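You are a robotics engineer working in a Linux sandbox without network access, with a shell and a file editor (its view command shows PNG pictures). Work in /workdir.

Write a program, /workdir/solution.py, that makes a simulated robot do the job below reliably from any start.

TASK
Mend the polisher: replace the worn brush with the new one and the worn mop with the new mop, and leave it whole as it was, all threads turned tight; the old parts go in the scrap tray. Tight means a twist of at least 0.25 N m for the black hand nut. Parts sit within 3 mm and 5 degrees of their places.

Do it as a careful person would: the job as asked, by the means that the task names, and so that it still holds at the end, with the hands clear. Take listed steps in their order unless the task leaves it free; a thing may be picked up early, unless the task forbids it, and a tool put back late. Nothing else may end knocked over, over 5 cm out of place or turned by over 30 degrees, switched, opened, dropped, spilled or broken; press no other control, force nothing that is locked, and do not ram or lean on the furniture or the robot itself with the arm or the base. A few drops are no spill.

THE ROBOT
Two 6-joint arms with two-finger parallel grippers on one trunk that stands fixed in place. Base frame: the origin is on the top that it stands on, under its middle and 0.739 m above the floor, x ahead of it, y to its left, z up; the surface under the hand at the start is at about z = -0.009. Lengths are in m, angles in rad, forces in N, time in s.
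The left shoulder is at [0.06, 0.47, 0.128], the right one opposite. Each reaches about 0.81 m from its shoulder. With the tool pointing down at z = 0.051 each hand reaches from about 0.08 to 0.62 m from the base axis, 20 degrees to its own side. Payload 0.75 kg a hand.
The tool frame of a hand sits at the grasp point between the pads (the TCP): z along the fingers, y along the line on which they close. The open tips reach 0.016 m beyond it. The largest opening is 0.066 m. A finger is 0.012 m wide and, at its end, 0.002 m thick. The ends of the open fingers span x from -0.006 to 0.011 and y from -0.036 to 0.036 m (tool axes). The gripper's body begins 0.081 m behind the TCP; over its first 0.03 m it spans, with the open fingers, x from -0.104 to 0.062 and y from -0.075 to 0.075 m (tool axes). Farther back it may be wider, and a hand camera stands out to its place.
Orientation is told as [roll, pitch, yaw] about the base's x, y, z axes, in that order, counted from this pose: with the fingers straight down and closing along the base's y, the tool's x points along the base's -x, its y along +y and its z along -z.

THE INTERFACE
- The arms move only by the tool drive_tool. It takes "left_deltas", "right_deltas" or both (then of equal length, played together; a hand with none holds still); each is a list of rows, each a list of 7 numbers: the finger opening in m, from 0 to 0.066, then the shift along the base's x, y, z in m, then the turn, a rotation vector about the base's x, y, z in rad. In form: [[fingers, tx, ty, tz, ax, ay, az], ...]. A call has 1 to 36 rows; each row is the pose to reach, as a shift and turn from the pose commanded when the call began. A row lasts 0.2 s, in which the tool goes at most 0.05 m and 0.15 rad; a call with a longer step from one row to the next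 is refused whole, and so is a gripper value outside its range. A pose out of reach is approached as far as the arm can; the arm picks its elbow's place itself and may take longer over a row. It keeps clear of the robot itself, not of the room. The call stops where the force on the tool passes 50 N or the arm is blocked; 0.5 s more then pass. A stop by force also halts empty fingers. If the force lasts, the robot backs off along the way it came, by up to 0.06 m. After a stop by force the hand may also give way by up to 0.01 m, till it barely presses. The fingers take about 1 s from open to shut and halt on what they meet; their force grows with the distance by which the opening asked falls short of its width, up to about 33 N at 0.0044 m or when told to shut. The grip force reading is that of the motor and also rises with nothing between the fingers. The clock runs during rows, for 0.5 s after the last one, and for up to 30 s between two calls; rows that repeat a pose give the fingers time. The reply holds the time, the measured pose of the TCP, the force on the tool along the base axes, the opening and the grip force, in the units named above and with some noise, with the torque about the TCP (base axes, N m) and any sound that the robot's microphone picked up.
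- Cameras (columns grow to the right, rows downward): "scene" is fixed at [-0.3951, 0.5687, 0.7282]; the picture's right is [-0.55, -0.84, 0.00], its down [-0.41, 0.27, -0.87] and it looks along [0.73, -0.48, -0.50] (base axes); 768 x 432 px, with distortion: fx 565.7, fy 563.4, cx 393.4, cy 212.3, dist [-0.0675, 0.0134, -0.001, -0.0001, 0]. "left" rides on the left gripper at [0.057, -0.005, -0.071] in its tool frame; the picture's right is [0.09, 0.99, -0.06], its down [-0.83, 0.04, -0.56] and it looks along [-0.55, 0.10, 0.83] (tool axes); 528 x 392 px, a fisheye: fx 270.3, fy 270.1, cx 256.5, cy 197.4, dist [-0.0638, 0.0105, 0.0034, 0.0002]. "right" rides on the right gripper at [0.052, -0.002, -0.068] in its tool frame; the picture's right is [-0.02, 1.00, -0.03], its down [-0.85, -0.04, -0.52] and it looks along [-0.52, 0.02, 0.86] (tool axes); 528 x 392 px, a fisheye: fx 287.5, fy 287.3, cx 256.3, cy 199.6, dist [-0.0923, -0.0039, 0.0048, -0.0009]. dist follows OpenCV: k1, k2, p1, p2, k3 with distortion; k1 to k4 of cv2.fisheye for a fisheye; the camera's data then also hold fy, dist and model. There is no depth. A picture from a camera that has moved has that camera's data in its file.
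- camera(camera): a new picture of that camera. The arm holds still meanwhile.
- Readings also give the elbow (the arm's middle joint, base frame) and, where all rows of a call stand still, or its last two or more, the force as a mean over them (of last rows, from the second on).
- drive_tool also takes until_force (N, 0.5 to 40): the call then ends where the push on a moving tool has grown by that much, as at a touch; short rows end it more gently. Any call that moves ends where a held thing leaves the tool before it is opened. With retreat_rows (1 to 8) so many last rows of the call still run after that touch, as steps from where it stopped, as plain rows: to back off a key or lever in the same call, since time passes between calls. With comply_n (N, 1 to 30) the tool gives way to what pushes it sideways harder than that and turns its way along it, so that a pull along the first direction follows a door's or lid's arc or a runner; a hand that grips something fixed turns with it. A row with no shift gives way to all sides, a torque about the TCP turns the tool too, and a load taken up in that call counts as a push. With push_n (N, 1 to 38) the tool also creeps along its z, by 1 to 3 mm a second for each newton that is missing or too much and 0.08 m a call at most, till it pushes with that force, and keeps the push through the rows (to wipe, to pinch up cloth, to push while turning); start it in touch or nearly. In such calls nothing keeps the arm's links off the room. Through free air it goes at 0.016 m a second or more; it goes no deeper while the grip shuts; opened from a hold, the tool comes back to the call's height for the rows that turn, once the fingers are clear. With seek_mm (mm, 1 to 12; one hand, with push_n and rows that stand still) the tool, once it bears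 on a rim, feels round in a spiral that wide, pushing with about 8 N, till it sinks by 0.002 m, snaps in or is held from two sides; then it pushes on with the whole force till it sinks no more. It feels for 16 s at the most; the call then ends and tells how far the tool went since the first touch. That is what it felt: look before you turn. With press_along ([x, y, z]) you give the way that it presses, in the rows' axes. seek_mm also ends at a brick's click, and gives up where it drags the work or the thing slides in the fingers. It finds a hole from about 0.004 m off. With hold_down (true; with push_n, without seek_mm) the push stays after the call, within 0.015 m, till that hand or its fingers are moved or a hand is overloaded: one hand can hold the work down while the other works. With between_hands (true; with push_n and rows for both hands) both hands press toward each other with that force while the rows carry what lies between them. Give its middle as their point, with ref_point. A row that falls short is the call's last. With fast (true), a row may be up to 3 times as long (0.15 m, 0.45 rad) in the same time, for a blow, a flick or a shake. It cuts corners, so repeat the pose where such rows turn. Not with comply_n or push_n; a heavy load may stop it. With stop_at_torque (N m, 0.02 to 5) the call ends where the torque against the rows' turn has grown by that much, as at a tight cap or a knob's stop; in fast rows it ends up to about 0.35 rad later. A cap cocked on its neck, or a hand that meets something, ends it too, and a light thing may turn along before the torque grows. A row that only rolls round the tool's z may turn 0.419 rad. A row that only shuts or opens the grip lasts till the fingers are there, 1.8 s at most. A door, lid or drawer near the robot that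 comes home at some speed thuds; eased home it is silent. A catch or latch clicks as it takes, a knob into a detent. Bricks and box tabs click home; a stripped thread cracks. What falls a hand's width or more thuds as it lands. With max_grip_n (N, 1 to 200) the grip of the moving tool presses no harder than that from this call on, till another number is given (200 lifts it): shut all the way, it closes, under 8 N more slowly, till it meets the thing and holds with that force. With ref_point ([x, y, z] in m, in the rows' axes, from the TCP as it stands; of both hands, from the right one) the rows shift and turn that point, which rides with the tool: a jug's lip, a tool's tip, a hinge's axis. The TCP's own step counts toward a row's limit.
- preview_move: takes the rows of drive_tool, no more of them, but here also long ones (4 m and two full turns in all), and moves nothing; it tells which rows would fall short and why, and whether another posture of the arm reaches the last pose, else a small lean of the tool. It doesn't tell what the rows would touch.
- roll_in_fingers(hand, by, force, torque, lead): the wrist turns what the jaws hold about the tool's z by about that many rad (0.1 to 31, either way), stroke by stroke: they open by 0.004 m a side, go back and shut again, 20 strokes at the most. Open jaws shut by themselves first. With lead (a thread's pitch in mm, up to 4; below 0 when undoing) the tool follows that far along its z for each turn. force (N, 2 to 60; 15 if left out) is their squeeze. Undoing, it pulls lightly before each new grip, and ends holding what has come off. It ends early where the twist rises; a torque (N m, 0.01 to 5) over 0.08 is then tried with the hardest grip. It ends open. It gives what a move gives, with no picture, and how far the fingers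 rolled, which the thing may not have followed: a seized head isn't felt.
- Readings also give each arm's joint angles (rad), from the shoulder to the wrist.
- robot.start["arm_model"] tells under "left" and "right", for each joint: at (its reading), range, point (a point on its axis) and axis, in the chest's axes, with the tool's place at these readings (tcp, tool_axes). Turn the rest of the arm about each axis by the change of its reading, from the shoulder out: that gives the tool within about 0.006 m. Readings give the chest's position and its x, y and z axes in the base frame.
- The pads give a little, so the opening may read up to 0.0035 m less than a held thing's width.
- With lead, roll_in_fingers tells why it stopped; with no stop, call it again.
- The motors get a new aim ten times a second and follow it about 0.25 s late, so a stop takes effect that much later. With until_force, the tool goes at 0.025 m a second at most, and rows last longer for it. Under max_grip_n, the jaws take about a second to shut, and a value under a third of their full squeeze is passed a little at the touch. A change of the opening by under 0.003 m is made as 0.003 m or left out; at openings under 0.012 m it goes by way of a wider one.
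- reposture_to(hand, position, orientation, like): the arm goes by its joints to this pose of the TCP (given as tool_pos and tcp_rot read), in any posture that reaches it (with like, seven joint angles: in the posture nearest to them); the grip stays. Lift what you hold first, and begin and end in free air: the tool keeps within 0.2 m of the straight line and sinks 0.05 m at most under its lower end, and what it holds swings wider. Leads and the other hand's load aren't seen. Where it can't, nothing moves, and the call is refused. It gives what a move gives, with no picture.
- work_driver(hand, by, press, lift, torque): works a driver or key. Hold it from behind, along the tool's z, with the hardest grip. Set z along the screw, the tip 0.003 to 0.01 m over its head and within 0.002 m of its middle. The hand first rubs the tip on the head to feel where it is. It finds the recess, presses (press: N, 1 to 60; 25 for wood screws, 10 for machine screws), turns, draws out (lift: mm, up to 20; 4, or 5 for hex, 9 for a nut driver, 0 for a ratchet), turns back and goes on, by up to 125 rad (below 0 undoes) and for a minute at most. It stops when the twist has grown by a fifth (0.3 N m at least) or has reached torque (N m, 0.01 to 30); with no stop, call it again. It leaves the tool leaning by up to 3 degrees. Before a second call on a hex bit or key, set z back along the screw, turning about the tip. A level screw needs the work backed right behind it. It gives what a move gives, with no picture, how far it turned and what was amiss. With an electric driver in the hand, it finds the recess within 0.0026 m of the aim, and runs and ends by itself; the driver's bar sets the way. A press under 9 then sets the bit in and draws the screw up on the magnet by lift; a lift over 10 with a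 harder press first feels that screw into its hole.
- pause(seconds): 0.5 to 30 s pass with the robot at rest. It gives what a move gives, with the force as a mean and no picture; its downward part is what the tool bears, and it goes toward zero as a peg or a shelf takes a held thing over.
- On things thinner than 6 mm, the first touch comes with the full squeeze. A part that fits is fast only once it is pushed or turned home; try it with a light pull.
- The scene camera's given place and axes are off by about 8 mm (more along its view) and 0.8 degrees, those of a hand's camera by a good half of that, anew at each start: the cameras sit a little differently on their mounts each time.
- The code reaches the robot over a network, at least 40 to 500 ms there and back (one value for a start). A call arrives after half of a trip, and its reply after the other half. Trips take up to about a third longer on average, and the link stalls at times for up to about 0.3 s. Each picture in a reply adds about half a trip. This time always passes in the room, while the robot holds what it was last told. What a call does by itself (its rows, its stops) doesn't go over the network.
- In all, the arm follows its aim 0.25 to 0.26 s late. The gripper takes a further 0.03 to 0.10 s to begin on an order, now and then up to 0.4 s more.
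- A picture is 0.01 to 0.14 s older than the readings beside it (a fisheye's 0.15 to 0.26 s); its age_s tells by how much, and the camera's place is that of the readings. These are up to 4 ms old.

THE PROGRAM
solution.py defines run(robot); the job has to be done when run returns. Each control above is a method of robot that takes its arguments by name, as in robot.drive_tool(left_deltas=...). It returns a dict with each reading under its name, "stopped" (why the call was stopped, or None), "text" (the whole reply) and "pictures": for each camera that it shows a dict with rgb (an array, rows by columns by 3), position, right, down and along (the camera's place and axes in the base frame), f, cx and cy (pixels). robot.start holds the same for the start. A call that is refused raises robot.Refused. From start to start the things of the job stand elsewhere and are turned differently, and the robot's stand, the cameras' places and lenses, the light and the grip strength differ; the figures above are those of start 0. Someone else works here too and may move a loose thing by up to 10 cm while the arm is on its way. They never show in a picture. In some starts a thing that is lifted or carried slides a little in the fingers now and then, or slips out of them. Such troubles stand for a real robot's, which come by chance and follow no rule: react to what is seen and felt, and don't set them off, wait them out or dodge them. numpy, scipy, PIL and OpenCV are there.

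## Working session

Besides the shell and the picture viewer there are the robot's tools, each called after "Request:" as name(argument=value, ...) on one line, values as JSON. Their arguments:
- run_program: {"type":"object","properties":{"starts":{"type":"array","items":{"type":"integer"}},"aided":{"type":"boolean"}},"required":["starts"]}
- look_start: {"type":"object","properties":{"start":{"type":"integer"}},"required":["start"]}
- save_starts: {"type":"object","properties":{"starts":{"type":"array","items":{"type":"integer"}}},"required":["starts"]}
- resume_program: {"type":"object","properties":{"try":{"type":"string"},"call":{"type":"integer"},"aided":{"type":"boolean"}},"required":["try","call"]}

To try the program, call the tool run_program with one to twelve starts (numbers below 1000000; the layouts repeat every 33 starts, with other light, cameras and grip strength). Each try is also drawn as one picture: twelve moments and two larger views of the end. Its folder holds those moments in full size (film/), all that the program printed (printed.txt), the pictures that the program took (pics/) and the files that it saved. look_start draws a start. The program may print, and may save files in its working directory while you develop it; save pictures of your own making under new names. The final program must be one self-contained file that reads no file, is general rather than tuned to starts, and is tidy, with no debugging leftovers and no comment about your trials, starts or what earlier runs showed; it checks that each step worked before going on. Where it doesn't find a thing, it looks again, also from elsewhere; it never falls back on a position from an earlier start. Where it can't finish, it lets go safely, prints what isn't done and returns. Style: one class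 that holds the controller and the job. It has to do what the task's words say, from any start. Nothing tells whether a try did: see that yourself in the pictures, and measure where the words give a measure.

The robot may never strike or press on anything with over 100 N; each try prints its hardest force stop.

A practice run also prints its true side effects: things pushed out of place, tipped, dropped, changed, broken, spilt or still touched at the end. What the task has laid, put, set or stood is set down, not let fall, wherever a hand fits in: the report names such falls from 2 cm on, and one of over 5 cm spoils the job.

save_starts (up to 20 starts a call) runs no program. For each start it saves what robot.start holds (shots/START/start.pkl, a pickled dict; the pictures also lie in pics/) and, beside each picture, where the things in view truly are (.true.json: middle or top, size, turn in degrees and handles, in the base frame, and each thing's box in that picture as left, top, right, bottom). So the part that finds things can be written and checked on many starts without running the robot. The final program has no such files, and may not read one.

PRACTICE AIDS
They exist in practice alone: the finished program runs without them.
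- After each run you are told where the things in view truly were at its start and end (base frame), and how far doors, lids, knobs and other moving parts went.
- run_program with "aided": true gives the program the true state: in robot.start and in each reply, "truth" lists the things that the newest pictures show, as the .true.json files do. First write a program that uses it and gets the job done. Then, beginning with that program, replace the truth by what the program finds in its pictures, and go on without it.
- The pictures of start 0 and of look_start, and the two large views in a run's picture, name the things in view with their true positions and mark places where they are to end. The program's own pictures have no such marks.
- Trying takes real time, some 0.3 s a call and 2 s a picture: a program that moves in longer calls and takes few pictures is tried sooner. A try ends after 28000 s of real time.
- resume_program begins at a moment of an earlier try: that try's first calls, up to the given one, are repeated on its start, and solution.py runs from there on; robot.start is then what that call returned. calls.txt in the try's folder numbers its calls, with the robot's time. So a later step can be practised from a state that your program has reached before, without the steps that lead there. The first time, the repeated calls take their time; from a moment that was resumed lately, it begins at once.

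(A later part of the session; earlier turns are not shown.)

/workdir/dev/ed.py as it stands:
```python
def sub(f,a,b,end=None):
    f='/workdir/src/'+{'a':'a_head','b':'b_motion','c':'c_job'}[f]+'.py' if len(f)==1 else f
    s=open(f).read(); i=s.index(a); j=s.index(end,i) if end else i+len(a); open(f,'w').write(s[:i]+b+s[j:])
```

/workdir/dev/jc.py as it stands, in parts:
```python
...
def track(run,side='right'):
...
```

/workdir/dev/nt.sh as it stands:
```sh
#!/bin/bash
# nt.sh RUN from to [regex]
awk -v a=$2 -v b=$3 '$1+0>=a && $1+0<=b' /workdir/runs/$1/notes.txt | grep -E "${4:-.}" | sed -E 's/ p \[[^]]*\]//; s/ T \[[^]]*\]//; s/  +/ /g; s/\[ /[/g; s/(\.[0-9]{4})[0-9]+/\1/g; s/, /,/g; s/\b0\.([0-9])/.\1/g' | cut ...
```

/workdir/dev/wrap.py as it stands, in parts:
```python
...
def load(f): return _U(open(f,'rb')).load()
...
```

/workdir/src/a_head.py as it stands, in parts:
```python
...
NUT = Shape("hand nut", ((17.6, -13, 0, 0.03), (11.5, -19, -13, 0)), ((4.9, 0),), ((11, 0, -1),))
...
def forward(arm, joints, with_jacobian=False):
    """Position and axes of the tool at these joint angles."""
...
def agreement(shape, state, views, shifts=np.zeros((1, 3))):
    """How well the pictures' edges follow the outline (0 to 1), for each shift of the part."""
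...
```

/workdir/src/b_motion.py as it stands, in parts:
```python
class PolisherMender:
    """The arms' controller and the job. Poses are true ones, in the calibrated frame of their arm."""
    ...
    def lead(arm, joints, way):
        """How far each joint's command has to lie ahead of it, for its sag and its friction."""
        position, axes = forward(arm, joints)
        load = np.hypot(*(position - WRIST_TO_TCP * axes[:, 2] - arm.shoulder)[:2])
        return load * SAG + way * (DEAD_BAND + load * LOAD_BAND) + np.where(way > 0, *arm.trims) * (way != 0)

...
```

```bash
cd /workdir && cat dev/wrap.py; dev/nt.sh 023_start12 470 540
```

```text
import time as _tm, pickle as _pk, os as _os, sys as _sys, traceback as _tb
np.set_printoptions(precision=4, suppress=True, linewidth=200)
NAMES={'hand nut':'black hand nut','flange':'steel flange','new mop':'new mop','worn mop':'worn mop','new brush':'new brush','worn brush':'worn brush'}
class _Spy:
    def __init__(s, robot, n=0):
        s.r=robot; s.start=robot.start; s.Refused=robot.Refused; s.n=n; s.log=[]; s.truth={}; s.t=0; s.out=open('notes.txt','w'); s.last={}; s.eat(robot.start)
    def eat(s,rep):
        for t in rep.get('truth') or []: s.truth[t['name']]=t
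        s.t=rep.get('t',s.t); s.last.update(rep)
    def __getattr__(s,name):
        def call(**kw):
            rep=getattr(s.r,name)(**kw); s.n+=1; s.eat(rep)
            f=_sys._getframe(1); st=[]
            while f and len(st)<8: st.append(f.f_code.co_name); f=f.f_back
            s.log.append((s.n,name,kw,{k:v for k,v in rep.items() if k!='pictures'},st))
            if rep.get('stopped'): print(s.n,s.t,'STOP',rep['stopped'],st[:6],file=s.out,flush=True)
            return rep
        return call
class _P(_pk.Pickler):
    def persistent_id(s,o): return o.name if isinstance(o,Shape) else None
class _U(_pk.Unpickler):
    def persistent_load(s,n): return [v for v in globals().values() if isinstance(v,Shape) and v.name==n][0]
def load(f): return _U(open(f,'rb')).load()
class Dev(PolisherMender):
    def note(s,*a): print(s.robot.n,s.robot.t,*[(x['centre'],x['foot_top_z'],x['yaw'],x['tilt']) if isinstance(x,dict) else x for x in a],file=s.robot.out,flush=True)
    def show(s,arm,tag='',goal=None,thing=None):
        p,R=s.pose(arm); t=s.robot.truth.get(thing)
        s.note(tag,'p',p,*(('e',((p-goal[0])*1e3).round(1),np.degrees(turn_vector(R@goal[1].T)).round(1)) if goal else ()),'F',arm.force,'T',arm.torque,'gap',arm.gap,*((t['centre'],t['foot_top_z'],t['yaw'],t['tilt']) if t else ()))
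    def look(s,arm):
        v=super().look(arm); v.n=s.robot.n; v.side=arm.side; v.truth=dict(s.robot.truth); v.by=[f.name for f in _tb.extract_stack()[-6:-1]]; v.mounted=list(s.mounted); v.spindle=s.spindle; v.held=arm.held and SimpleNamespace(**vars(arm.held)); _VIEWS.append({k:x for k,x in vars(v).items() if k not in('tone','field','clear')}); return v
    def follow(s,arm,path,free=0,**k):
        q0=arm.joints; r=super().follow(arm,path,free,**k); _MOVES.append((s.robot.n,arm.side,free,arm.command_known,q0,path[-1],arm.joints,arm.command,np.sign(path[-1]-(path[-2] if len(path)>1 else q0))*(np.abs(path[-1]-(path[-3] if len(path)>2 else q0))>.008),arm.trims)); return r
    def check(s,name):
        _P(open(f'ck_{s.robot.n}.pkl','wb')).dump({k:v for k,v in vars(s).items() if k!='robot'}); s.note('CHECKPOINT',name,_tm.strftime('%X'))
_VIEWS=[]; _MOVES=[]
def run(robot):
    if RESUME:
        m=Dev.__new__(Dev); vars(m).update(load(f'/workdir/runs/{RESUME[0]}/ck_{RESUME[1]}.pkl')); m.robot=_Spy(robot,RESUME[1])
    else: m=Dev(_Spy(robot))
    try: experiment(m)
    except Exception: _tb.print_exc(limit=-3,file=_sys.stdout); _tb.print_exc(file=m.robot.out)
    finally:
        _P(open('log.pkl','wb')).dump(dict(log=m.robot.log,views=_VIEWS,moves=_MOVES,state={k:v for k,v in vars(m).items() if k!='robot'})); m.robot.out.flush()
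RESUME=None
470 598.4 inhand flange [.6 .1 -.8 -0. -0. -128.4] [.7067] ([.384,-.037,.241],[.235,.247],-97.0,1)
480 608.6 lower 24.1 [-.2 -.1] F [15.5 20.5 9. ] gap .0259 [.383,-.038,.217] [.211,.223] -98.0 1
481 609.6 lower 20.6 [-.1 -.1] F [15.3 19.8 8.5] gap .0259 [.383,-.037,.214] [.207,.22] -98.0 1
482 610.6 lower 15.7 [-.1 0. ] F [16. 19.5 8.8] gap .0259 [.383,-.037,.209] [.202,.215] -98.0 1
483 611.5 lower 12.0 [.5 -.7] F [16.3 20.3 6.7] gap .0259 [.384,-.038,.205] [.199,.211] -98.0 1
484 612.5 lower 8.4 [.1 -.8] F [16.3 20.1 5.9] gap .0259 [.383,-.038,.201] [.195,.207] -98.0 1
485 613.5 lower 6.3 [-.1 -.4] F [15.6 18.8 8.5] gap .0259 [.383,-.038,.199] [.193,.206] -98.0 1
486 614.5 lower .3 [-.3 -0. ] F [15.4 18.4 7.3] gap .0259 [.383,-.038,.193] [.187,.2] -98.0 0
487 615.4 lower -.8 [-.4 .2] F [13.5 17.9 7.5] gap .0259 [.383,-.038,.192] [.186,.198] -98.0 0
496 623.9 stack [.3924 -.047 .2165 1.0075] [(3,.45,.0),(4,.61,.0)] rise nan
496 623.9 CHECKPOINT mount ['flange'] 01:33:29
502 632.1 lying hand nut [.1044 -.1589 .0202 0. -0. ] [.7074] [.0042] ([.097,-.157,.007],[-.003,.016],-131.0,0)
507 639.0 grasp e [.2 .5 -1.4] [.3 -.1 0. ] F [.5 1.2 5. ] gap .049 [.059,-.192,.007] [-.003,.016] -131.0 0
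508 640.3 TROUBLE the fingers didn't get the hand nut
508 640.3 CHECKPOINT trouble 01:33:43
522 659.0 stack [.3925 -.0467 .2158 1.0075] [(4,.63,.0),(5,.85,.37)] rise -3.7592
528 664.4 stack [.3927 -.0465 .2157 1.0075] [(4,.58,.0),(5,.84,.37)] rise -3.8114
534 670.6 stack [.3925 -.0469 .2175 1.0075] [(5,.0,.18)] rise 17.0758
534 670.6 TROUBLE the nut isn't on the spindle
534 670.6 CHECKPOINT trouble 01:34:09
```

```bash
cd /workdir && for f in calls.py mv.py nu.py ov.py; do echo "#### $f"; cat dev/$f; done; ls runs/023_start12 runs/023_start12/pics | head -80
```

```text
#### calls.py
import sys; sys.path.insert(0,'/workdir/dev')
from ov import *
L=load(f'/workdir/runs/{sys.argv[1]}/log.pkl')
for n,name,kw,r,st in L['log']:
    if int(sys.argv[2])<=n<=int(sys.argv[3]):
        side='left' if 'left_deltas' in kw or kw.get('hand')=='left' else 'right'
        print(n,r.get('t'),name[:5],len(kw.get(side+'_deltas',[])),[b for b in st if b not in('drive','follow','route','line','look')][:2],r.get(side+'_tool_pos',''),r.get(side+'_finger_gap',''),r.get('stopped') or '',[l for l in r['text'].split('\n') if not l.startswith(('left','right','t:','chest'))] if name!='camera' else '')
#### mv.py
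# when did a thing move: mv.py RUN name [thr]
import sys; sys.path.insert(0,'/workdir/dev')
from ov import *
L=load(f'/workdir/runs/{sys.argv[1]}/log.pkl'); last=None; thr=float(sys.argv[3]) if len(sys.argv)>3 else .0019
for n,name,kw,r,st in L['log']:
    for t in r.get('truth') or []:
        if t['name']==sys.argv[2]:
            p=np.r_[t['centre'],t['yaw']*1e-3]
            if last is None or np.abs(p-last).max()>thr: print(n,[b for b in st if b not in('drive','follow','route','line','look')][:3],t['centre'],t['yaw'],t['tilt']); last=p
#### nu.py
# hand relative to the nut per call
import sys; sys.path.insert(0,'/workdir/dev')
from jc import *
run=sys.argv[1]; a,out=track(run); L=load(f'/workdir/runs/{run}/log.pkl'); I=lambda x:np.round(np.nan_to_num(x)*1e3).astype(int)
v=[v for v in L['views'] if v['by'][-1]=='face_nut'][1]; off=v['spindle'][:2]-v['truth']['black hand nut']['centre'][:2]
v0=v; nut=None
for o in out:
    for t in o.r['truth']:
        if t['name']=='black hand nut': nut=t
    if int(sys.argv[2])<=o.n<=int(sys.argv[3]):
        p,R=forward(a,o.q+a.offsets); c=np.array(nut['centre'])+np.r_[off,0]; pc,Rc=forward(a,o.qc+a.offsets-PolisherMender.lead(a,o.q,np.zeros(6)))
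        print(o.n,o.by[:5].ljust(5),'nut',I(R.T@(c-p)),'pull',I(pc-p),'q6 %.2f'%o.q[5],'gap %.1f'%(o.r['right_finger_gap']*1e3),I(nut['centre']),int(nut['yaw']),'q3 %.2f q5 %.2f'%(o.q[2],o.q[4]))
#### ov.py
# overlay: ov.py RUN n1 n2 ... [crop]
import sys; sys.path.insert(0,'/workdir')
from solution import *
def views_of(run):
    L=load(f'/workdir/runs/{run}/log.pkl'); out={}
    for v in L['views']:
        v=SimpleNamespace(**v); v.tone=tone(v.rgb); out[v.n]=PolisherMender.place_view(L['state'][v.side],v)
    return L,out
def draw(v,items,z=2,half=None):
    im=cv2.resize((255*(v.rgb[...,::-1]/255.)**.7).astype(np.uint8),None,fx=z,fy=z,interpolation=cv2.INTER_CUBIC); c=None
    for sh,st in items:
        P=(project(v,on_part(st,outline(sh,st,v)[0]))+.5)*z-.5; c=P.mean(0) if c is None else c
        for p in P: cv2.circle(im,tuple(p.round().astype(int)),1,(0,255,0),-1)
    if half: im=cv2.getRectSubPix(im,(2*half,2*half),tuple(map(float,c)))
    return im
def sheet(ims,cols):
    ims=ims+[ims[0]*0]*(-len(ims)%cols); cv2.imwrite('/workdir/m1.png',np.vstack([np.hstack(ims[i:i+cols]) for i in range(0,len(ims),cols)]))
if __name__=='__main__':
    L,V=views_of(sys.argv[1]); ims=[]
    if len(sys.argv)==2: print([(n,v.by[-2][:9],len(v.mounted)) for n,v in V.items()]); sys.exit()
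    for n in map(int,sys.argv[2:]):
        v=V[n]; ims.append(draw(v,[(stack_of([p for p in v.mounted if p is not NUT]),v.spindle)],3,300))
    sheet(ims,2)
runs/023_start12:
bare171.png
bare288.png
bare374.png
bare52.png
calls.txt
ck_165.pkl
ck_200.pkl
ck_238.pkl
ck_281.pkl
ck_316.pkl
ck_339.pkl
ck_367.pkl
ck_406.pkl
ck_426.pkl
ck_454.pkl
ck_46.pkl
ck_469.pkl
ck_496.pkl
ck_508.pkl
ck_534.pkl
ck_561.pkl
ck_590.pkl
film
film.png
log.pkl
notes.txt
pics
printed.txt
solution.py
tray206.png
tray224.png
tray244.png
tray267.png

runs/023_start12/pics:
000_left.json
000_left.png
000_right.json
000_right.png
000_scene.json
000_scene.png
004_right.json
004_right.png
007_right.json
007_right.png
009_right.json
009_right.png
011_right.json
011_right.png
014_right.json
014_right.png
016_right.json
016_right.png
019_right.json
019_right.png
021_right.json
021_right.png
023_right.json
023_right.png
026_right.json
026_right.png
028_right.json
028_right.png
032_left.json
032_left.png
034_left.json
034_left.png
037_left.json
037_left.png
039_left.json
039_left.png
041_left.json
041_left.png
044_left.json
044_left.png
046_left.json
046_left.png
048_left.json
048_left.png
```

```bash
cd /workdir && python3 - <<'E'
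import re,glob
rows=[]
for f in sorted(glob.glob('runs/0[12][0-9]_*/notes.txt')):
    if int(f[5:8])<19: continue
    out=[]
    one=[]
    for l in open(f):
        if ' stack ' in l:
            m=re.findall(r'\((\d), ([\d.\-]+), ([\d.\-]+)\)',l)
            if len(m)==2: out.append(l.split()[0]+':'+'/'.join(f"{a}:{b[1:]}"+(f"n{c[1:]}" if a=='5' else '') for a,b,c in m))
            elif m and m[0][0]=='5': one.append((float(m[0][1]),float(m[0][2])))
    print(f[5:-10],' '.join(o for o in out))
    if one: print('    single: score min',min(o[0] for o in one),'nut min',sorted(o[1] for o in one)[:4])
E
```

```text
019_start0 58:4:.37/5:.56n.67 229:3:.38/4:.5 263:2:.34/3:.57 303:1:.35/2:.46 380:1:.55/2:.33 422:1:.31/2:.53 463:2:.54/3:.29 509:2:.44/3:.66 549:3:.44/4:.6 583:4:.39/5:.8n.73 740:4:.48/5:.81n.72 754:4:.47/5:.8n.68
    single: score min 0.56 nut min [0.51, 0.56, 0.59, 0.6]
019_start17 58:4:.37/5:.61n.68 286:3:.39/4:.53 322:2:.32/3:.57 362:1:.32/2:.46 431:1:.59/2:.37 489:1:.32/2:.6 529:2:.59/3:.33 571:2:.41/3:.69 598:3:.68/4:.48 641:3:.44/4:.64 673:4:.34/5:.77n.8 909:4:.39/5:.77n.66 923:4:.4/5:.78n.66
    single: score min 0.54 nut min [0.61, 0.62, 0.64, 0.68]
019_start22 58:4:.49/5:.66n.7 213:3:.38/4:.52 248:2:.36/3:.58 284:1:.34/2:.5 354:1:.56/2:.36 464:1:.33/2:.58 506:2:.56/3:.39 552:2:.42/3:.68 597:3:.45/4:.6 631:4:.3/5:.8n.67 764:4:.54/5:.84n.71 778:4:.54/5:.83n.72
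    single: score min 0.52 nut min [0.45, 0.45, 0.46, 0.48]
019_start8 58:4:.44/5:.68n.68 239:3:.33/4:.48 276:2:.37/3:.6 318:1:.3/2:.49 394:1:.53/2:.31 475:1:.55/2:.31 507:1:.54/2:.29 555:1:.33/2:.55 595:2:.56/3:.3 636:2:.42/3:.68 673:3:.43/4:.6 707:4:.34/5:.79n.76 819:4:.52/5:.83n.75 833:4:.52/5:.83n.78
    single: score min 0.56 nut min [0.51, 0.63, 0.63, 0.64]
020_start1 58:4:.49/5:.7n.63 187:3:.37/4:.49 223:2:.36/3:.59 261:1:.31/2:.47 332:1:.5/2:.28 375:1:.37/2:.6 418:2:.59/3:.35 459:2:.44/3:.68 498:3:.43/4:.58 529:4:.33/5:.78n.71 651:4:.54/5:.8n.75 665:4:.55/5:.82n.73
    single: score min 0.53 nut min [0.41, 0.42, 0.46, 0.51]
020_start2 58:4:.4/5:.69n.63 175:3:.36/4:.46 212:2:.42/3:.63 251:1:.34/2:.53 322:1:.57/2:.38 365:1:.33/2:.6 409:2:.61/3:.4 450:2:.45/3:.65 488:3:.49/4:.57 524:4:.31/5:.8n.71 650:4:.56/5:.82n.72 664:4:.53/5:.83n.72
    single: score min 0.56 nut min [0.49, 0.49, 0.5, 0.57]
021_start1 
022_start1 52:4:.48/5:.68n.66
    single: score min 0.53 nut min [0.38, 0.41, 0.59]
022_start6 52:4:.48/5:.68n.66
    single: score min 0.55 nut min [0.52, 0.54, 0.66]
023_start10 58:4:.46/5:.7n.66 157:3:.42/4:.56 192:2:.38/3:.62 229:1:.34/2:.5 301:1:.57/2:.36 346:1:.55/2:.35 389:1:.59/2:.39 512:1:.56/2:.39
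    single: score min 0.56 nut min [0.49, 0.53, 0.58, 0.6]
023_start11 58:4:.43/5:.71n.62 215:3:.4/4:.53 251:2:.4/3:.64 291:1:.3/2:.48 357:1:.56/2:.36 430:1:.6/2:.38 472:1:.32/2:.57 521:2:.58/3:.35 550:2:.61/3:.37 587:2:.44/3:.7 616:3:.69/4:.54 652:3:.44/4:.62 690:4:.3/5:.74n.76 831:4:.49/5:.83n.75
    single: score min 0.47 nut min [0.47, 0.51, 0.55, 0.55]
023_start12 58:4:.31/5:.64n.71 177:3:.42/4:.52 212:2:.37/3:.58 250:1:.34/2:.48 322:1:.6/2:.37 367:1:.36/2:.58 412:2:.57/3:.34 454:2:.47/3:.69 496:3:.45/4:.61 522:4:.63/5:.85n.37 528:4:.58/5:.84n.37 548:4:.59/5:.83n.37 554:4:.62/5:.85n.39 575:4:.6/5:.83n.39 581:4:.62/5:.85n.4
    single: score min 0.0 nut min [0.15, 0.18, 0.19, 0.53]
023_start13 58:4:.41/5:.63n.54 215:3:.39/4:.48 257:2:.35/3:.56 294:1:.35/2:.48 369:1:.62/2:.36 421:1:.35/2:.58 465:2:.59/3:.34 503:2:.45/3:.69 543:3:.44/4:.59 580:4:.34/5:.78n.75 704:4:.48/5:.83n.7
    single: score min 0.51 nut min [0.52, 0.53, 0.53, 0.53]
023_start3 58:4:.49/5:.67n.64 186:3:.38/4:.5 222:2:.39/3:.59 259:1:.35/2:.52 326:1:.6/2:.4 371:1:.33/2:.61 411:2:.62/3:.39 451:2:.48/3:.71 488:3:.47/4:.6 526:4:.31/5:.8n.71 645:4:.52/5:.83n.71
    single: score min 0.53 nut min [0.49, 0.5, 0.51, 0.51]
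023_start4 62:4:.39/5:.64n.66 74:4:.39/5:.68n.64 195:3:.32/4:.49 231:2:.4/3:.6 268:1:.36/2:.49 340:1:.55/2:.34 386:1:.33/2:.58 427:2:.58/3:.31 467:2:.45/3:.7 509:3:.42/4:.58 539:4:.38/5:.81n.72 697:4:.52/5:.83n.69
    single: score min 0.55 nut min [0.58, 0.63, 0.63, 0.65]
023_start7 58:4:.31/5:.64n.68 205:3:.35/4:.49 242:2:.37/3:.57 281:1:.31/2:.47 354:1:.57/2:.37 398:1:.33/2:.58 441:2:.56/3:.29 485:2:.44/3:.67 520:3:.39/4:.58 548:4:.33/5:.74n.75 730:4:.5/5:.81n.67
    single: score min 0.53 nut min [0.52, 0.55, 0.56, 0.57]
023_start9 58:4:.43/5:.65n.65 180:3:.38/4:.5 216:2:.43/3:.6 254:1:.36/2:.49 326:1:.58/2:.36 387:1:.33/2:.59 430:2:.61/3:.38 473:2:.45/3:.66 508:3:.43/4:.6 548:4:.34/5:.79n.66 719:4:.19/5:.0n.13 725:4:.5/5:.79n.7 731:4:.51/5:.82n.73 737:4:.52/5:.83n.67 784:4:.51/5:.79n.71
    single: score min 0.0 nut min [0.25, 0.41, 0.43, 0.45]
```

```bash
cd /workdir && python3 - <<'E'
import sys; sys.path.insert(0,'dev')
from ed import sub
sub('a',"        fit.score *= agreement(NUT, nut, views)[0] > 0.3\n","        fit.score = min(fit.score, agreement(NUT, nut, views)[0])\n")
E
dev/nt.sh 023_start10 385 495 | cut -c1-170
```

```text
389 587.1 stack [.3486 -.0535 .1975 .9565] [(1,.59,.0),(2,.39,.0)] rise nan
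395 596.2 lying new brush [.1155 -.0058 .0237 -0. 0. ] [.7279] [.2897] ([.126,-.007,.013],[-.003,.029],-50.0,0)
403 606.9 grasp e [-.3 .4 .6] [-1.8 .2 .4] F [-.6 -11.5 4.4] gap .044 [.127,-.006,.013] [-.003,.029] -50.0 0
406 609.6 inhand new brush [1. -0. 1. -0. 0. 2.6] [.6313] ([.126,-.002,.022],[.006,.038],-50.0,0)
407 614.2 CHECKPOINT over spindle 01:33:19
408 614.2 inhand new brush [1. -.2 -1.3 0. -0. -2. ] [.7029] ([.368,-.058,.242],[.223,.26],-78.0,2)
417 625.8 lower 90.7 [3.6 4.4] F [-7.5 -10.6 -6.1] gap .0291 [.361,-.055,.224] [.207,.241] -78.0 1
418 626.9 lower 84.1 [4.2 5.2] F [9.9 14.1 10.3] gap .0294 [.362,-.054,.217] [.2,.235] -78.0 1
419 628.0 lower 84.1 [4.1 5. ] F [9.4 13.4 13.7] gap .0291 [.362,-.054,.217] [.2,.234] -78.0 1
420 629.3 lower 83.9 [4. 4.9] F [8.8 13.6 15.1] gap .0291 [.362,-.054,.217] [.201,.234] -78.0 0
421 630.4 lower 84.0 [4. 4.8] F [9. 12.6 18.2] gap .0291 [.361,-.054,.217] [.201,.234] -78.0 0
422 631.5 up e [3.9 5. 2.4] [.9 -.6 .1] F [-7.2 -10.4 -5.4] gap .0291 [.365,-.05,.227] [.21,.245] -78.0 1
423 632.9 up e [4.8 6.8 2.9] [3.2 -2.2 .2] F [2.8 5.4 -3.2] gap .0291 [.366,-.048,.242] [.221,.262] -77.0 4
424 632.9 inhand new brush [-0. -0. .1 0. -0. -1.8] [.7037] ([.366,-.048,.241],[.221,.262],-77.0,4)
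429 639.8 lower 101.2 [2.7 4.7] F [-4.2 -6.7 -2.9] gap .0291 [.359,-.056,.233] [.217,.25] -77.0 0
430 641.0 lower 84.8 [3.9 6.3] F [11.2 17. 6.2] gap .0291 [.361,-.053,.218] [.201,.235] -77.0 1
431 642.2 lower 84.2 [3.7 6.1] F [12.6 18.3 8.6] gap .0291 [.361,-.053,.217] [.201,.234] -77.0 1
432 643.4 lower 84.3 [3.7 6. ] F [12. 18. 11.6] gap .0291 [.361,-.053,.217] [.201,.234] -77.0 0
433 644.5 lower 84.1 [3.6 6. ] F [11.2 15.7 13.8] gap .0291 [.361,-.053,.217] [.201,.234] -77.0 0
434 645.7 up e [4.4 6. 2.8] [1.2 -.8 -0. ] F [-4.4 -6.1 -2.7] gap .0291 [.365,-.048,.227] [.209,.245] -77.0 2
435 647.1 up e [4.3 6. -1.5] [2.5 -1.8 -0. ] F [2.5 4.2 -2.7] gap .0291 [.365,-.048,.236] [.216,.256] -77.0 3
436 647.1 inhand new brush [0. -0. -.1 0. -0. -1.9] [.6653] ([.365,-.048,.236],[.216,.256],-77.0,3)
443 656.3 lower 93.5 [3.9 5.3] F [-7.4 -9.7 -6.1] gap .0291 [.361,-.054,.226] [.21,.243] -75.0 0
444 657.4 lower 84.0 [4.2 6.2] F [10.5 14.6 10.5] gap .0291 [.362,-.053,.217] [.201,.234] -75.0 1
445 658.7 lower 83.8 [4.2 6.1] F [-2.7 -1.7 .3] gap .0291 [.362,-.053,.217] [.201,.234] -75.0 0
446 659.8 lower 84.1 [4.3 6.1] F [10. 12.7 15.6] gap .0291 [.362,-.053,.217] [.201,.234] -75.0 0
447 661.0 lower 84.0 [4.2 6.1] F [8.5 12.3 17.4] gap .0291 [.362,-.053,.218] [.2,.235] -75.0 1
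448 662.1 up e [4.1 5.9 1.6] [.8 -.6 -0. ] F [-6. -9.1 -4.3] gap .0291 [.366,-.048,.226] [.208,.245] -74.0 2
449 663.5 up e [4.1 6.5 2.2] [3.1 -2.1 0. ] F [-.1 -1.1 -5.2] gap .0291 [.366,-.047,.241] [.22,.262] -74.0 5
450 663.5 inhand new brush [.1 0. -.1 0. -0. -4.5] [.6752] ([.366,-.047,.241],[.22,.262],-74.0,5)
456 671.2 lower 95.4 [2.2 5.2] F [-5.7 -8.8 -4.5] gap .0291 [.36,-.055,.228] [.212,.244] -74.0 0
457 672.4 lower 84.2 [3.3 6.8] F [10.6 15.8 8.8] gap .0291 [.361,-.052,.217] [.201,.234] -74.0 1
458 673.6 lower 83.9 [3.1 6.5] F [12. 16.3 12.1] gap .0291 [.361,-.053,.217] [.201,.234] -74.0 0
459 674.7 lower 84.0 [3. 6.6] F [9.8 14.5 12.7] gap .0291 [.361,-.053,.217] [.201,.234] -74.0 0
460 675.9 lower 84.0 [3.1 6.4] F [9. 13.9 15.9] gap .0291 [.361,-.053,.218] [.2,.235] -74.0 1
461 677.0 up e [3.9 5.6 -.1] [.5 -.4 -0. ] F [-6. -9.6 -5.4] gap .0291 [.364,-.048,.225] [.207,.243] -74.0 2
462 678.4 up e [4. 6.9 1.5] [3.3 -2.1 -0. ] F [9.9 15.2 3.6] gap .0291 [.365,-.046,.241] [.219,.262] -74.0 5
463 678.4 inhand new brush [-.1 0. .1 0. -0. -3.3] [.6761] ([.365,-.046,.241],[.219,.262],-74.0,5)
470 687.3 lower 103.2 [3.1 5.5] F [-5.7 -7.7 -4.1] gap .0291 [.36,-.055,.236] [.218,.254] -74.0 1
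471 688.7 lower 86.9 [3.9 6.7] F [11.9 18.4 6.6] gap .0291 [.362,-.053,.22] [.204,.236] -74.0 0
472 689.9 lower 84.0 [3.4 5.9] F [4.6 6.5 -1.1] gap .0291 [.361,-.053,.217] [.201,.234] -74.0 0
473 691.1 lower 84.1 [3.7 6.1] F [13. 17.3 9.8] gap .0291 [.361,-.053,.217] [.201,.234] -74.0 1
474 692.4 lower 84.3 [3.7 6. ] F [11.9 16.3 12.9] gap .0291 [.361,-.053,.218] [.2,.235] -74.0 1
475 693.7 lower 84.2 [3.7 6. ] F [9.4 14.8 15.2] gap .0291 [.361,-.053,.218] [.2,.236] -74.0 2
476 694.8 up e [3.9 5.7 3.2] [.6 -.5 -0. ] F [-9.2 -12.8 -7.2] gap .0291 [.365,-.048,.229] [.21,.247] -74.0 3
477 696.2 up e [3.7 5.8 -3.7] [1.5 -1.1 0. ] F [9.6 13.9 4.1] gap .0291 [.365,-.048,.236] [.216,.256] -74.0 4
478 696.2 inhand new brush [.1 -0. -.1 -0. -0. -5.8] [.6776] ([.365,-.048,.236],[.216,.256],-74.0,4)
485 705.3 lower 94.7 [3.1 1.7] F [-1.2 -1.1 .7] gap .0291 [.361,-.058,.228] [.211,.244] -74.0 0
486 706.4 lower 83.9 [4.5 3.6] F [10. 15. 8.2] gap .0291 [.362,-.055,.217] [.2,.235] -74.0 1
487 707.8 lower 83.9 [4.4 3.5] F [12.1 15.7 12.2] gap .0291 [.362,-.056,.217] [.201,.234] -74.0 0
488 708.9 lower 83.8 [4.4 3.6] F [9.6 13.6 13.5] gap .0291 [.362,-.056,.217] [.201,.234] -74.0 0
489 710.0 lower 83.9 [4.5 3.4] F [8.1 12.8 16.5] gap .0291 [.362,-.056,.217] [.201,.234] -74.0 0
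490 711.2 up e [3.3 5. 2.3] [.9 -.6 .1] F [-7. -10.6 -4.6] gap .0291 [.365,-.051,.227] [.209,.245] -74.0 2
491 712.5 up e [3.8 6.1 2.1] [3.3 -2.2 .1] F [10.5 14.3 6. ] gap .0291 [.366,-.049,.242] [.221,.263] -74.0 4
491 712.5 TROUBLE the new brush doesn't go down the spindle
491 712.5 CHECKPOINT trouble 01:36:09
```

```bash
cd /workdir && cat dev/jc.py; python3 dev/jc.py 023_start10 407 430
```

```text
# joints and reconstructed command per call
import sys; sys.path.insert(0,'/workdir/dev')
from ov import *
def track(run,side='right'):
    L=load(f'/workdir/runs/{run}/log.pkl'); a=L['state'][side]; cmd=None; out=[]
    for n,name,kw,r,st in L['log']:
        if name=='camera': continue
        PolisherMender.read(a,r)
        if name=='reposture_to' and kw['hand']==side: cmd=(np.array(kw['position']),Rotation.from_euler('xyz',kw['orientation']).as_matrix()@FINGERS_DOWN)
        elif side+'_deltas' in kw: row=np.array(kw[side+'_deltas'][-1]); cmd=(cmd[0]+row[1:4],turn(row[4:])@cmd[1])
        else: continue
        try: qc=inverse(a,*cmd,a.joints)
        except RuntimeError: qc=a.joints*np.nan
        out.append(SimpleNamespace(n=n,by=[b for b in st if b not in('drive','follow','route','line')][0],q=a.joints,qc=qc,r=r,cmd=cmd,rows=len(kw.get(side+'_deltas',[])),st=st))
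    return a,out
if __name__=='__main__':
    a,out=track(sys.argv[1]); I=lambda x:np.round(x*1e3).astype(int)
    for o,p in zip(out[1:],out):
        if int(sys.argv[2])<=o.n<=int(sys.argv[3]): print(o.n,o.by[:7].ljust(7),o.rows,'%.1f'%(o.r['t']-p.r['t']),'dcmd',I(o.qc-p.qc)[[1,2,4,5]],'dq',I(o.q-p.q)[[1,2,4]],'lag',I(o.qc-o.q)[[1,2,4]],'z %.1f'%(o.r['right_tool_pos'][2]*1e3),'gap',o.r['right_finger_gap'],'q3 %.2f'%o.q[2])
407 travel  17 4.6 dcmd [  186 -1032   833     3] dq [  258 -1227   932] lag [-124  204 -107] z 262.9 gap 0.0291 q3 0.24
409 reach_d 5 2.2 dcmd [-28  74 -22   2] dq [-33 132 -53] lag [-119  146  -76] z 244.9 gap 0.0291 q3 0.37
410 centre  2 1.1 dcmd [ 0  0 24  0] dq [-17  32   0] lag [-102  114  -51] z 244.9 gap 0.0291 q3 0.41
411 centre  2 1.2 dcmd [0 0 7 0] dq [-2 -5 17] lag [-100  118  -62] z 247.0 gap 0.0291 q3 0.40
412 centre  2 1.1 dcmd [ 0  0 -9  0] dq [ -3 -12  -2] lag [-97 130 -68] z 251.6 gap 0.0291 q3 0.39
413 shift   3 1.3 dcmd [ 12  -5 -18   0] dq [ 14 -37   0] lag [-98 162 -86] z 254.8 gap 0.0291 q3 0.35
414 centre  2 1.2 dcmd [ 0  0 17  0] dq [ 0 28  0] lag [-98 134 -69] z 247.3 gap 0.0291 q3 0.38
415 centre  2 1.2 dcmd [0 0 6 0] dq [ -2  28 -11] lag [-95 106 -51] z 240.9 gap 0.0291 q3 0.41
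416 centre  2 1.1 dcmd [0 0 4 0] dq [-1  7 -1] lag [-95  99 -47] z 239.3 gap 0.0291 q3 0.42
417 shift   2 1.2 dcmd [ 35 -39   0   0] dq [ 34 -82  26] lag [-93 142 -73] z 244.0 gap 0.0291 q3 0.33
418 shift   2 1.1 dcmd [-16  44 -28   0] dq [-15  54 -33] lag [-94 132 -68] z 237.4 gap 0.0294 q3 0.39
419 shift   2 1.1 dcmd [-13  38 -25   0] dq [-30  56 -35] lag [-77 114 -58] z 237.4 gap 0.0291 q3 0.44
420 shift   2 1.3 dcmd [-11  34 -23   0] dq [-23  44 -29] lag [-66 105 -52] z 237.3 gap 0.0291 q3 0.49
421 shift   2 1.1 dcmd [-10  31 -22   0] dq [-25  46 -31] lag [-50  91 -43] z 237.4 gap 0.0291 q3 0.53
422 draw_up 2 1.1 dcmd [  56 -172   75    0] dq [  93 -213  102] lag [-87 132 -69] z 248.0 gap 0.0291 q3 0.32
423 draw_up 3 1.4 dcmd [-50   0 -21   0] dq [  22 -100   29] lag [-159  232 -119] z 262.9 gap 0.0291 q3 0.22
425 reach_d 4 2.1 dcmd [ -4  68  12 -10] dq [-62 171 -40] lag [-102  130  -67] z 249.1 gap 0.0291 q3 0.39
426 centre  2 1.1 dcmd [ 0  0 20  0] dq [-2 -3 20] lag [-100  132  -68] z 250.7 gap 0.0291 q3 0.39
427 shift   3 1.3 dcmd [ 19 -18 -12   0] dq [ 16   8 -26] lag [-97 107 -54] z 240.0 gap 0.0291 q3 0.40
428 centre  2 1.3 dcmd [ 0  0 26  0] dq [ -6 -22  38] lag [-91 128 -66] z 249.0 gap 0.0291 q3 0.37
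429 shift   2 1.1 dcmd [ 15 -36  -1   0] dq [  43 -104   35] lag [-119  196 -102] z 254.5 gap 0.0291 q3 0.27
430 shift   2 1.2 dcmd [-17  47 -29   0] dq [-19  98 -55] lag [-118  145  -76] z 238.0 gap 0.0291 q3 0.37
```

```bash
cd /workdir && python3 - <<'E'
import sys; sys.path.insert(0,'dev')
from ov import *
L=load('runs/023_start10/log.pkl')
for n,name,kw,r,st in L['log']:
    if n in (270,284,285,286,287,288,290,293,329,330,331,332,333,336):
        print(n,name,list(kw)[:1],st[1:5],r.get('right_tool_pos'),r.get('right_tcp_rot'),r.get('stopped'))
for n,name,kw,r,st in L['log']:
    t=[l for l in r['text'].split('\n') if not l.startswith(('left','right','t:','chest'))]
    if name!='camera' and 255<n<410 and any('short' in x or 'reach' in x or 'command' in x for x in t): print(n,t)
E
python3 dev/jc.py 023_start10 255 406 | awk 'NR%3==0'
```

```text
270 camera ['camera'] ['look', 'views_from', 'find_lying', 'hand_over'] None None None
284 drive_tool ['left_deltas'] ['follow', 'follow', 'route', 'line'] [0.2836, -0.3721, 0.303] [-0.028, -0.021, 0.426] None
285 camera ['camera'] ['look', 'check_grip', 'lift', 'hand_over'] None None None
286 drive_tool ['left_deltas'] ['follow', 'follow', 'route', 'travel'] [0.2836, -0.3721, 0.303] [-0.028, -0.021, 0.426] stopped in row 5 (left hand): the held thing left the tool; the commanded pose is now the measured one
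287 drive_tool ['left_deltas'] ['bear', 'let_go', 'free_hands', 'attempt'] [0.2836, -0.3721, 0.303] [-0.028, -0.021, 0.426] None
288 drive_tool ['left_deltas'] ['set_fingers', 'let_go', 'free_hands', 'attempt'] [0.2836, -0.3721, 0.303] [-0.028, -0.021, 0.426] None
290 drive_tool ['left_deltas'] ['follow', 'follow', 'route', 'line'] [0.2836, -0.3721, 0.303] [-0.028, -0.021, 0.426] None
293 drive_tool ['right_deltas'] ['set_fingers', 'let_go', 'free_hands', 'attempt'] [0.2836, -0.3721, 0.303] [-0.028, -0.021, 0.426] None
329 drive_tool ['left_deltas'] ['follow', 'follow', 'route', 'line'] [0.2862, -0.37, 0.3029] [-0.03, -0.025, 0.429] None
330 camera ['camera'] ['look', 'check_grip', 'lift', 'hand_over'] None None None
331 drive_tool ['left_deltas'] ['follow', 'follow', 'route', 'travel'] [0.2862, -0.3701, 0.3029] [-0.03, -0.025, 0.429] stopped in row 5 (left hand): the held thing left the tool; the commanded pose is now the measured one
332 drive_tool ['left_deltas'] ['bear', 'let_go', 'free_hands', 'attempt'] [0.2862, -0.3701, 0.3029] [-0.03, -0.025, 0.429] None
333 drive_tool ['left_deltas'] ['set_fingers', 'let_go', 'free_hands', 'attempt'] [0.2862, -0.3701, 0.3029] [-0.03, -0.025, 0.429] None
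336 drive_tool ['left_deltas'] ['follow', 'follow', 'route', 'travel'] [0.2862, -0.3701, 0.3029] [-0.03, -0.025, 0.429] None
286 ['stopped in row 5 (left hand): the held thing left the tool; the commanded pose is now the measured one']
331 ['stopped in row 5 (left hand): the held thing left the tool; the commanded pose is now the measured one']
259 travel  10 2.8 dcmd [-219 -509  726    8] dq [-209 -521  723] lag [-17   1   3] z 303.2 gap 0.0658 q3 1.69
294 let_go  2 1.2 dcmd [ 23 -44  37   0] dq [ 17 -42  29] lag [-11 -10   8] z 310.8 gap 0.0658 q3 1.65
297 roll    3 1.3 dcmd [   0    0    0 -752] dq [ 14 -14   5] lag [-48  44 -21] z 244.7 gap 0.0658 q3 0.48
302 travel  14 3.7 dcmd [-1014  1166  -147     4] dq [-1040  1226  -186] lag [-27   8   3] z 303.0 gap 0.0658 q3 1.68
339 let_go  2 1.1 dcmd [ 21 -45  34   1] dq [ 19 -42  26] lag [-24   0   7] z 309.7 gap 0.0658 q3 1.64
342 roll    3 1.3 dcmd [   0    0    0 -752] dq [17 -7  3] lag [-89 108 -54] z 242.6 gap 0.0658 q3 0.43
347 travel  14 3.9 dcmd [-1008  1158  -152     4] dq [-1063  1250  -205] lag [-36  18   0] z 303.8 gap 0.0658 q3 1.68
387 roll    5 2.1 dcmd [   0    0    0 1501] dq [ 0 -5  3] lag [-84 111 -55] z 246.6 gap 0.0658 q3 0.43
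391 roll    3 1.4 dcmd [   0    0    0 -755] dq [ 4 -1  2] lag [-24  21 -12] z 97.2 gap 0.0658 q3 1.37
396 travel  5 1.8 dcmd [   7  110 -148    7] dq [   3  107 -145] lag [-21  21 -13] z 64.0 gap 0.044 q3 1.48
399 shift   4 1.6 dcmd [ 30   3 -42   0] dq [ 29  -1 -27] lag [-23  26 -23] z 37.4 gap 0.044 q3 1.49
402 centre  2 1.2 dcmd [0 0 4 0] dq [0 2 6] lag [-23  20  -7] z 35.4 gap 0.044 q3 1.50
405 shift   3 1.4 dcmd [-38 -32  33   0] dq [ -5 -24  26] lag [-52   8  -8] z 42.1 gap 0.0291 q3 1.47
```

```bash
cd /workdir && python3 - <<'E'
import sys; sys.path.insert(0,'dev')
from jc import *
for run in ['023_start3','023_start7','023_start13']:
  for side in ('left','right'):
    a,out=track(run,side)
    E=[]
    for o,p in zip(out[1:],out):
        if o.by in('travel','calibrate_round') and o.q[2]>.8:
            way=np.sign(o.q-p.q)*0
            pc,_=forward(a,o.qc-PolisherMender.lead(a,o.q,way)); pp,_=forward(a,o.q)
            E.append(pc-pp)
    print(run,side,len(E),(np.nanmean(E,0)*1e3).round(1), 'first lag',((out[0].cmd[0]-forward(a,out[0].q)[0])*1e3).round(1), [o.n for o in out if o.by=='command_pose'], (a.trims*1e3).round(0)[:,:3].ravel())
E
```

```text
023_start3 left 24 [-0.1  0.4 -0.6] first lag [-2.7 -0.3  4. ] [1] [-3. -0. -3. -4. -2. -3.]
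023_start3 right 55 [-0.4 -1.  -0.7] first lag [-1.4 -1.7  3.8] [2, 607] [-0. -1.  6. -2. -8.  7.]
023_start7 left 24 [-0.3  0.4 -0.8] first lag [-1.7 -0.2  3.5] [1] [-2. -0. -3. -2. -1. -1.]
023_start7 right 36 [-0.6 -0.8 -1.1] first lag [-2.8 -0.3  4.1] [2, 666, 690] [  1.  12.  -5.  -0.  -2. -11.]
023_start13 left 24 [ 0.1  0.5 -1. ] first lag [-1.9  0.1  3.5] [1] [-1. -1.  0. -2.  3. -5.]
023_start13 right 39 [-0.3 -0.9 -1.6] first lag [-1.8 -1.8  3.2] [2, 667] [-0. -2.  0. -1. -4. 12.]
```

```bash
cd /workdir && dev/nt.sh 023_start11 240 380 'tray|STOP|TROUBLE|lying|inhand|lower|CHECK' | cut -c1-220; python3 dev/calls.py 023_start11 304 327 | cut -c1-150
```

```text
245 382.8 tray .9128 [array([.324,-.372]),array([.9986,-.0523])] ([.329,-.38,.022],[.008,.037],86.0,0)
265 413.8 inhand worn mop [.3 -0. 2. -0. -0. -5.5] [.8302] ([.38,-.386,.122],[.108,.137],-131.0,0)
265 413.8 tray .0658 [array([.324,-.372]),array([.9986,-.0523])] ([.329,-.38,.022],[.008,.037],86.0,0)
268 419.0 lower 5.2 [39.2 -322.4] F [-4.7 -.8 17.7] gap .0287 [.382,-.386,.026] [.012,.04] -132.0 0
269 420.2 lower 5.3 [40.1 -322.2] F [-5.6 -1.9 24.4] gap .0287 [.382,-.386,.026] [.012,.04] -132.0 0
270 421.5 lower 4.8 [40.6 -322.1] F [-7.6 -2.3 37.3] gap .0287 [.383,-.385,.026] [.012,.04] -132.0 0
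279 432.4 lying worn mop [.3821 -.3738 .0395 -0. -0. ] [.7797] [.7667] ([.387,-.385,.026],[.012,.04],-132.0,0)
279 432.4 CHECKPOINT remove ['worn mop'] 01:32:41
285 440.8 tray .7155 [array([.324,-.372]),array([.9986,-.0523])] ([.33,-.38,.022],[.008,.037],86.0,0)
308 476.3 inhand worn brush [.1 -.1 1.6 -0. -0. -55.2] [.5622] ([.275,-.378,.125],[.109,.141],-131.0,0)
308 476.3 tray .1035 [array([.324,-.372]),array([.9986,-.0523])] ([.33,-.38,.022],[.008,.037],86.0,0)
311 481.7 lower 4.6 [-64.5 -316.5] F [-.2 -.4 16. ] gap .0267 [.277,-.378,.028] [.012,.044] -131.0 0
312 482.9 lower 4.4 [-62.9 -315.5] F [-4. -2.5 28.9] gap .0267 [.278,-.377,.028] [.012,.044] -131.0 0
313 484.1 lower 4.1 [-60.4 -314.4] F [-7.9 -3.1 38.6] gap .027 [.28,-.376,.028] [.012,.044] -132.0 0
314 485.4 STOP stopped in row 2 (right hand): the force on the tool passed its limit at 50 N (the readings are from after the stop); the commanded pose is now the measured one ['drive','follow','follo
314 485.4 TROUBLE stopped in row 2 (right hand): the force on the tool passed its limit at 50 N (the readings are from after the stop); the commanded pose is now the measured one
314 485.4 CHECKPOINT trouble 01:34:37
322 495.3 lower 4.5 [-64. -316.] F [-.9 .8 15. ] gap .0267 [.277,-.377,.028] [.012,.044] -132.0 0
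323 496.5 lower 4.4 [-61.9 -315.3] F [-6.3 -1.3 30.8] gap .0267 [.279,-.377,.028] [.012,.044] -133.0 0
324 497.8 lower 4.3 [-59.6 -314.5] F [-9.9 -4.7 37.8] gap .0267 [.281,-.376,.028] [.012,.044] -133.0 0
325 499.1 STOP stopped in row 2 (right hand): the force on the tool passed its limit at 50 N (the readings are from after the stop); the commanded pose is now the measured one ['drive','follow','follo
325 499.1 TROUBLE stopped in row 2 (right hand): the force on the tool passed its limit at 50 N (the readings are from after the stop); the commanded pose is now the measured one
325 499.1 CHECKPOINT trouble 01:35:29
333 509.2 lower 4.5 [-64.6 -315.3] F [.7 .1 12. ] gap .0267 [.277,-.376,.028] [.012,.044] -132.0 0
334 510.4 lower 4.2 [-63. -314.9] F [-4.8 -1.8 26.6] gap .0267 [.278,-.376,.028] [.012,.044] -133.0 0
335 511.6 lower 4.1 [-60.3 -313.9] F [-7.8 -3.9 38.1] gap .0267 [.281,-.375,.028] [.012,.044] -133.0 0
336 513.0 STOP stopped in row 2 (right hand): the force on the tool passed its limit at 50 N (the readings are from after the stop); the commanded pose is now the measured one ['drive','follow','follo
336 513.0 TROUBLE stopped in row 2 (right hand): the force on the tool passed its limit at 50 N (the readings are from after the stop); the commanded pose is now the measured one
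336 513.0 CHECKPOINT trouble 01:36:16
344 522.9 lower 5.4 [-64.6 -315.9] F [-.1 -.9 9.5] gap .0267 [.277,-.377,.029] [.012,.046] -133.0 1
345 524.1 lower 4.2 [-63.5 -315.4] F [-4.4 .7 24.3] gap .0267 [.278,-.376,.028] [.012,.044] -133.0 0
346 525.3 lower 4.2 [-61.2 -314.3] F [-7.9 -2.5 37.9] gap .0267 [.28,-.376,.028] [.012,.044] -133.0 0
347 526.6 lower 3.9 [-58.1 -312.9] F [-11. -2.4 48. ] gap .0267 [.283,-.374,.028] [.012,.044] -133.0 0
363 551.1 tray .4858 [array([.327,-.369]),array([.9986,-.0523])] ([.333,-.379,.022],[.008,.037],86.0,0)
369 558.9 tray .3591 [array([.324,-.372]),array([.9986,-.0523])] ([.333,-.379,.022],[.008,.037],86.0,0)
375 566.7 tray .4516 [array([.324,-.372]),array([.9986,-.0523])] ([.333,-.379,.022],[.008,.037],86.0,0)
375 566.7 TROUBLE the scrap tray isn't to be seen
375 566.7 CHECKPOINT trouble 01:37:39
304 469.2 drive 4 ['draw_up', 'remove'] [0.3544, -0.0542, 0.2076] 0.027  []
305 470.8 drive 4 ['draw_up', 'remove'] [0.355, -0.0536, 0.2309] 0.027  []
306 472.5 drive 4 ['draw_up', 'remove'] [0.3537, -0.0545, 0.2541] 0.027  []
307 476.3 drive 15 ['travel', 'carry_to_tray'] [0.283, -0.3799, 0.146] 0.027  []
308 None camer 0 ['check_grip', 'carry_to_tray']    
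309 479.0 drive 5 ['travel', 'set_down'] [0.283, -0.3778, 0.0639] 0.027  []
310 480.5 drive 3 ['set_down', 'remove'] [0.2824, -0.3773, 0.0504] 0.027  []
311 481.7 drive 2 ['shift', 'lower'] [0.2834, -0.3763, 0.0488] 0.0267  []
312 482.9 drive 2 ['shift', 'lower'] [0.2848, -0.3754, 0.0487] 0.0267  []
313 484.1 drive 2 ['shift', 'lower'] [0.2869, -0.3743, 0.0486] 0.027  []
314 485.4 drive 2 ['shift', 'lower'] [0.2889, -0.3736, 0.049] 0.027 stopped in row 2 (right hand): the force on the tool passed its limit at 50 N (the
315 486.4 drive 1 ['bear', 'let_go'] [0.2771, 0.377, 0.3034] 0.0661  ['stops so far: 1, the hardest at 50 N']
316 487.4 drive 1 ['set_fingers', 'let_go'] [0.2771, 0.377, 0.3034] 0.0661  ['stops so far: 1, the hardest at 50 N']
317 488.7 drive 2 ['let_go', 'free_hands'] [0.2754, 0.376, 0.3126] 0.0661  ['stops so far: 1, the hardest at 50 N']
318 490.1 drive 3 ['travel', 'rest'] [0.2772, 0.3789, 0.3022] 0.0661  ['stops so far: 1, the hardest at 50 N']
319 491.1 repos 0 ['command_pose', 'take_command'] [0.2889, -0.3736, 0.0491] 0.0267  ['stops so far: 1, the hardest at 50 N']
320 492.5 drive 3 ['travel', 'set_down'] [0.2849, -0.376, 0.0662] 0.0267  ['stops so far: 1, the hardest at 50 N']
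321 494.1 drive 4 ['set_down', 'free_hands'] [0.2826, -0.3768, 0.0504] 0.0267  ['stops so far: 1, the hardest at 50 N']
322 495.3 drive 2 ['shift', 'lower'] [0.2842, -0.3761, 0.0486] 0.0267  ['stops so far: 1, the hardest at 50 N']
323 496.5 drive 2 ['shift', 'lower'] [0.286, -0.3755, 0.0486] 0.0267  ['stops so far: 1, the hardest at 50 N']
324 497.8 drive 2 ['shift', 'lower'] [0.2878, -0.3746, 0.0486] 0.0267  ['stops so far: 1, the hardest at 50 N']
325 499.1 drive 2 ['shift', 'lower'] [0.2894, -0.3744, 0.049] 0.0267 stopped in row 2 (right hand): the force on the tool passed its limit at 50 N (th
326 500.1 drive 1 ['bear', 'let_go'] [0.2771, 0.378, 0.3021] 0.0661  ['stops so far: 2, the hardest at 50 N']
327 501.2 drive 1 ['set_fingers', 'let_go'] [0.2771, 0.378, 0.3021] 0.0661  ['stops so far: 2, the hardest at 50 N']
```

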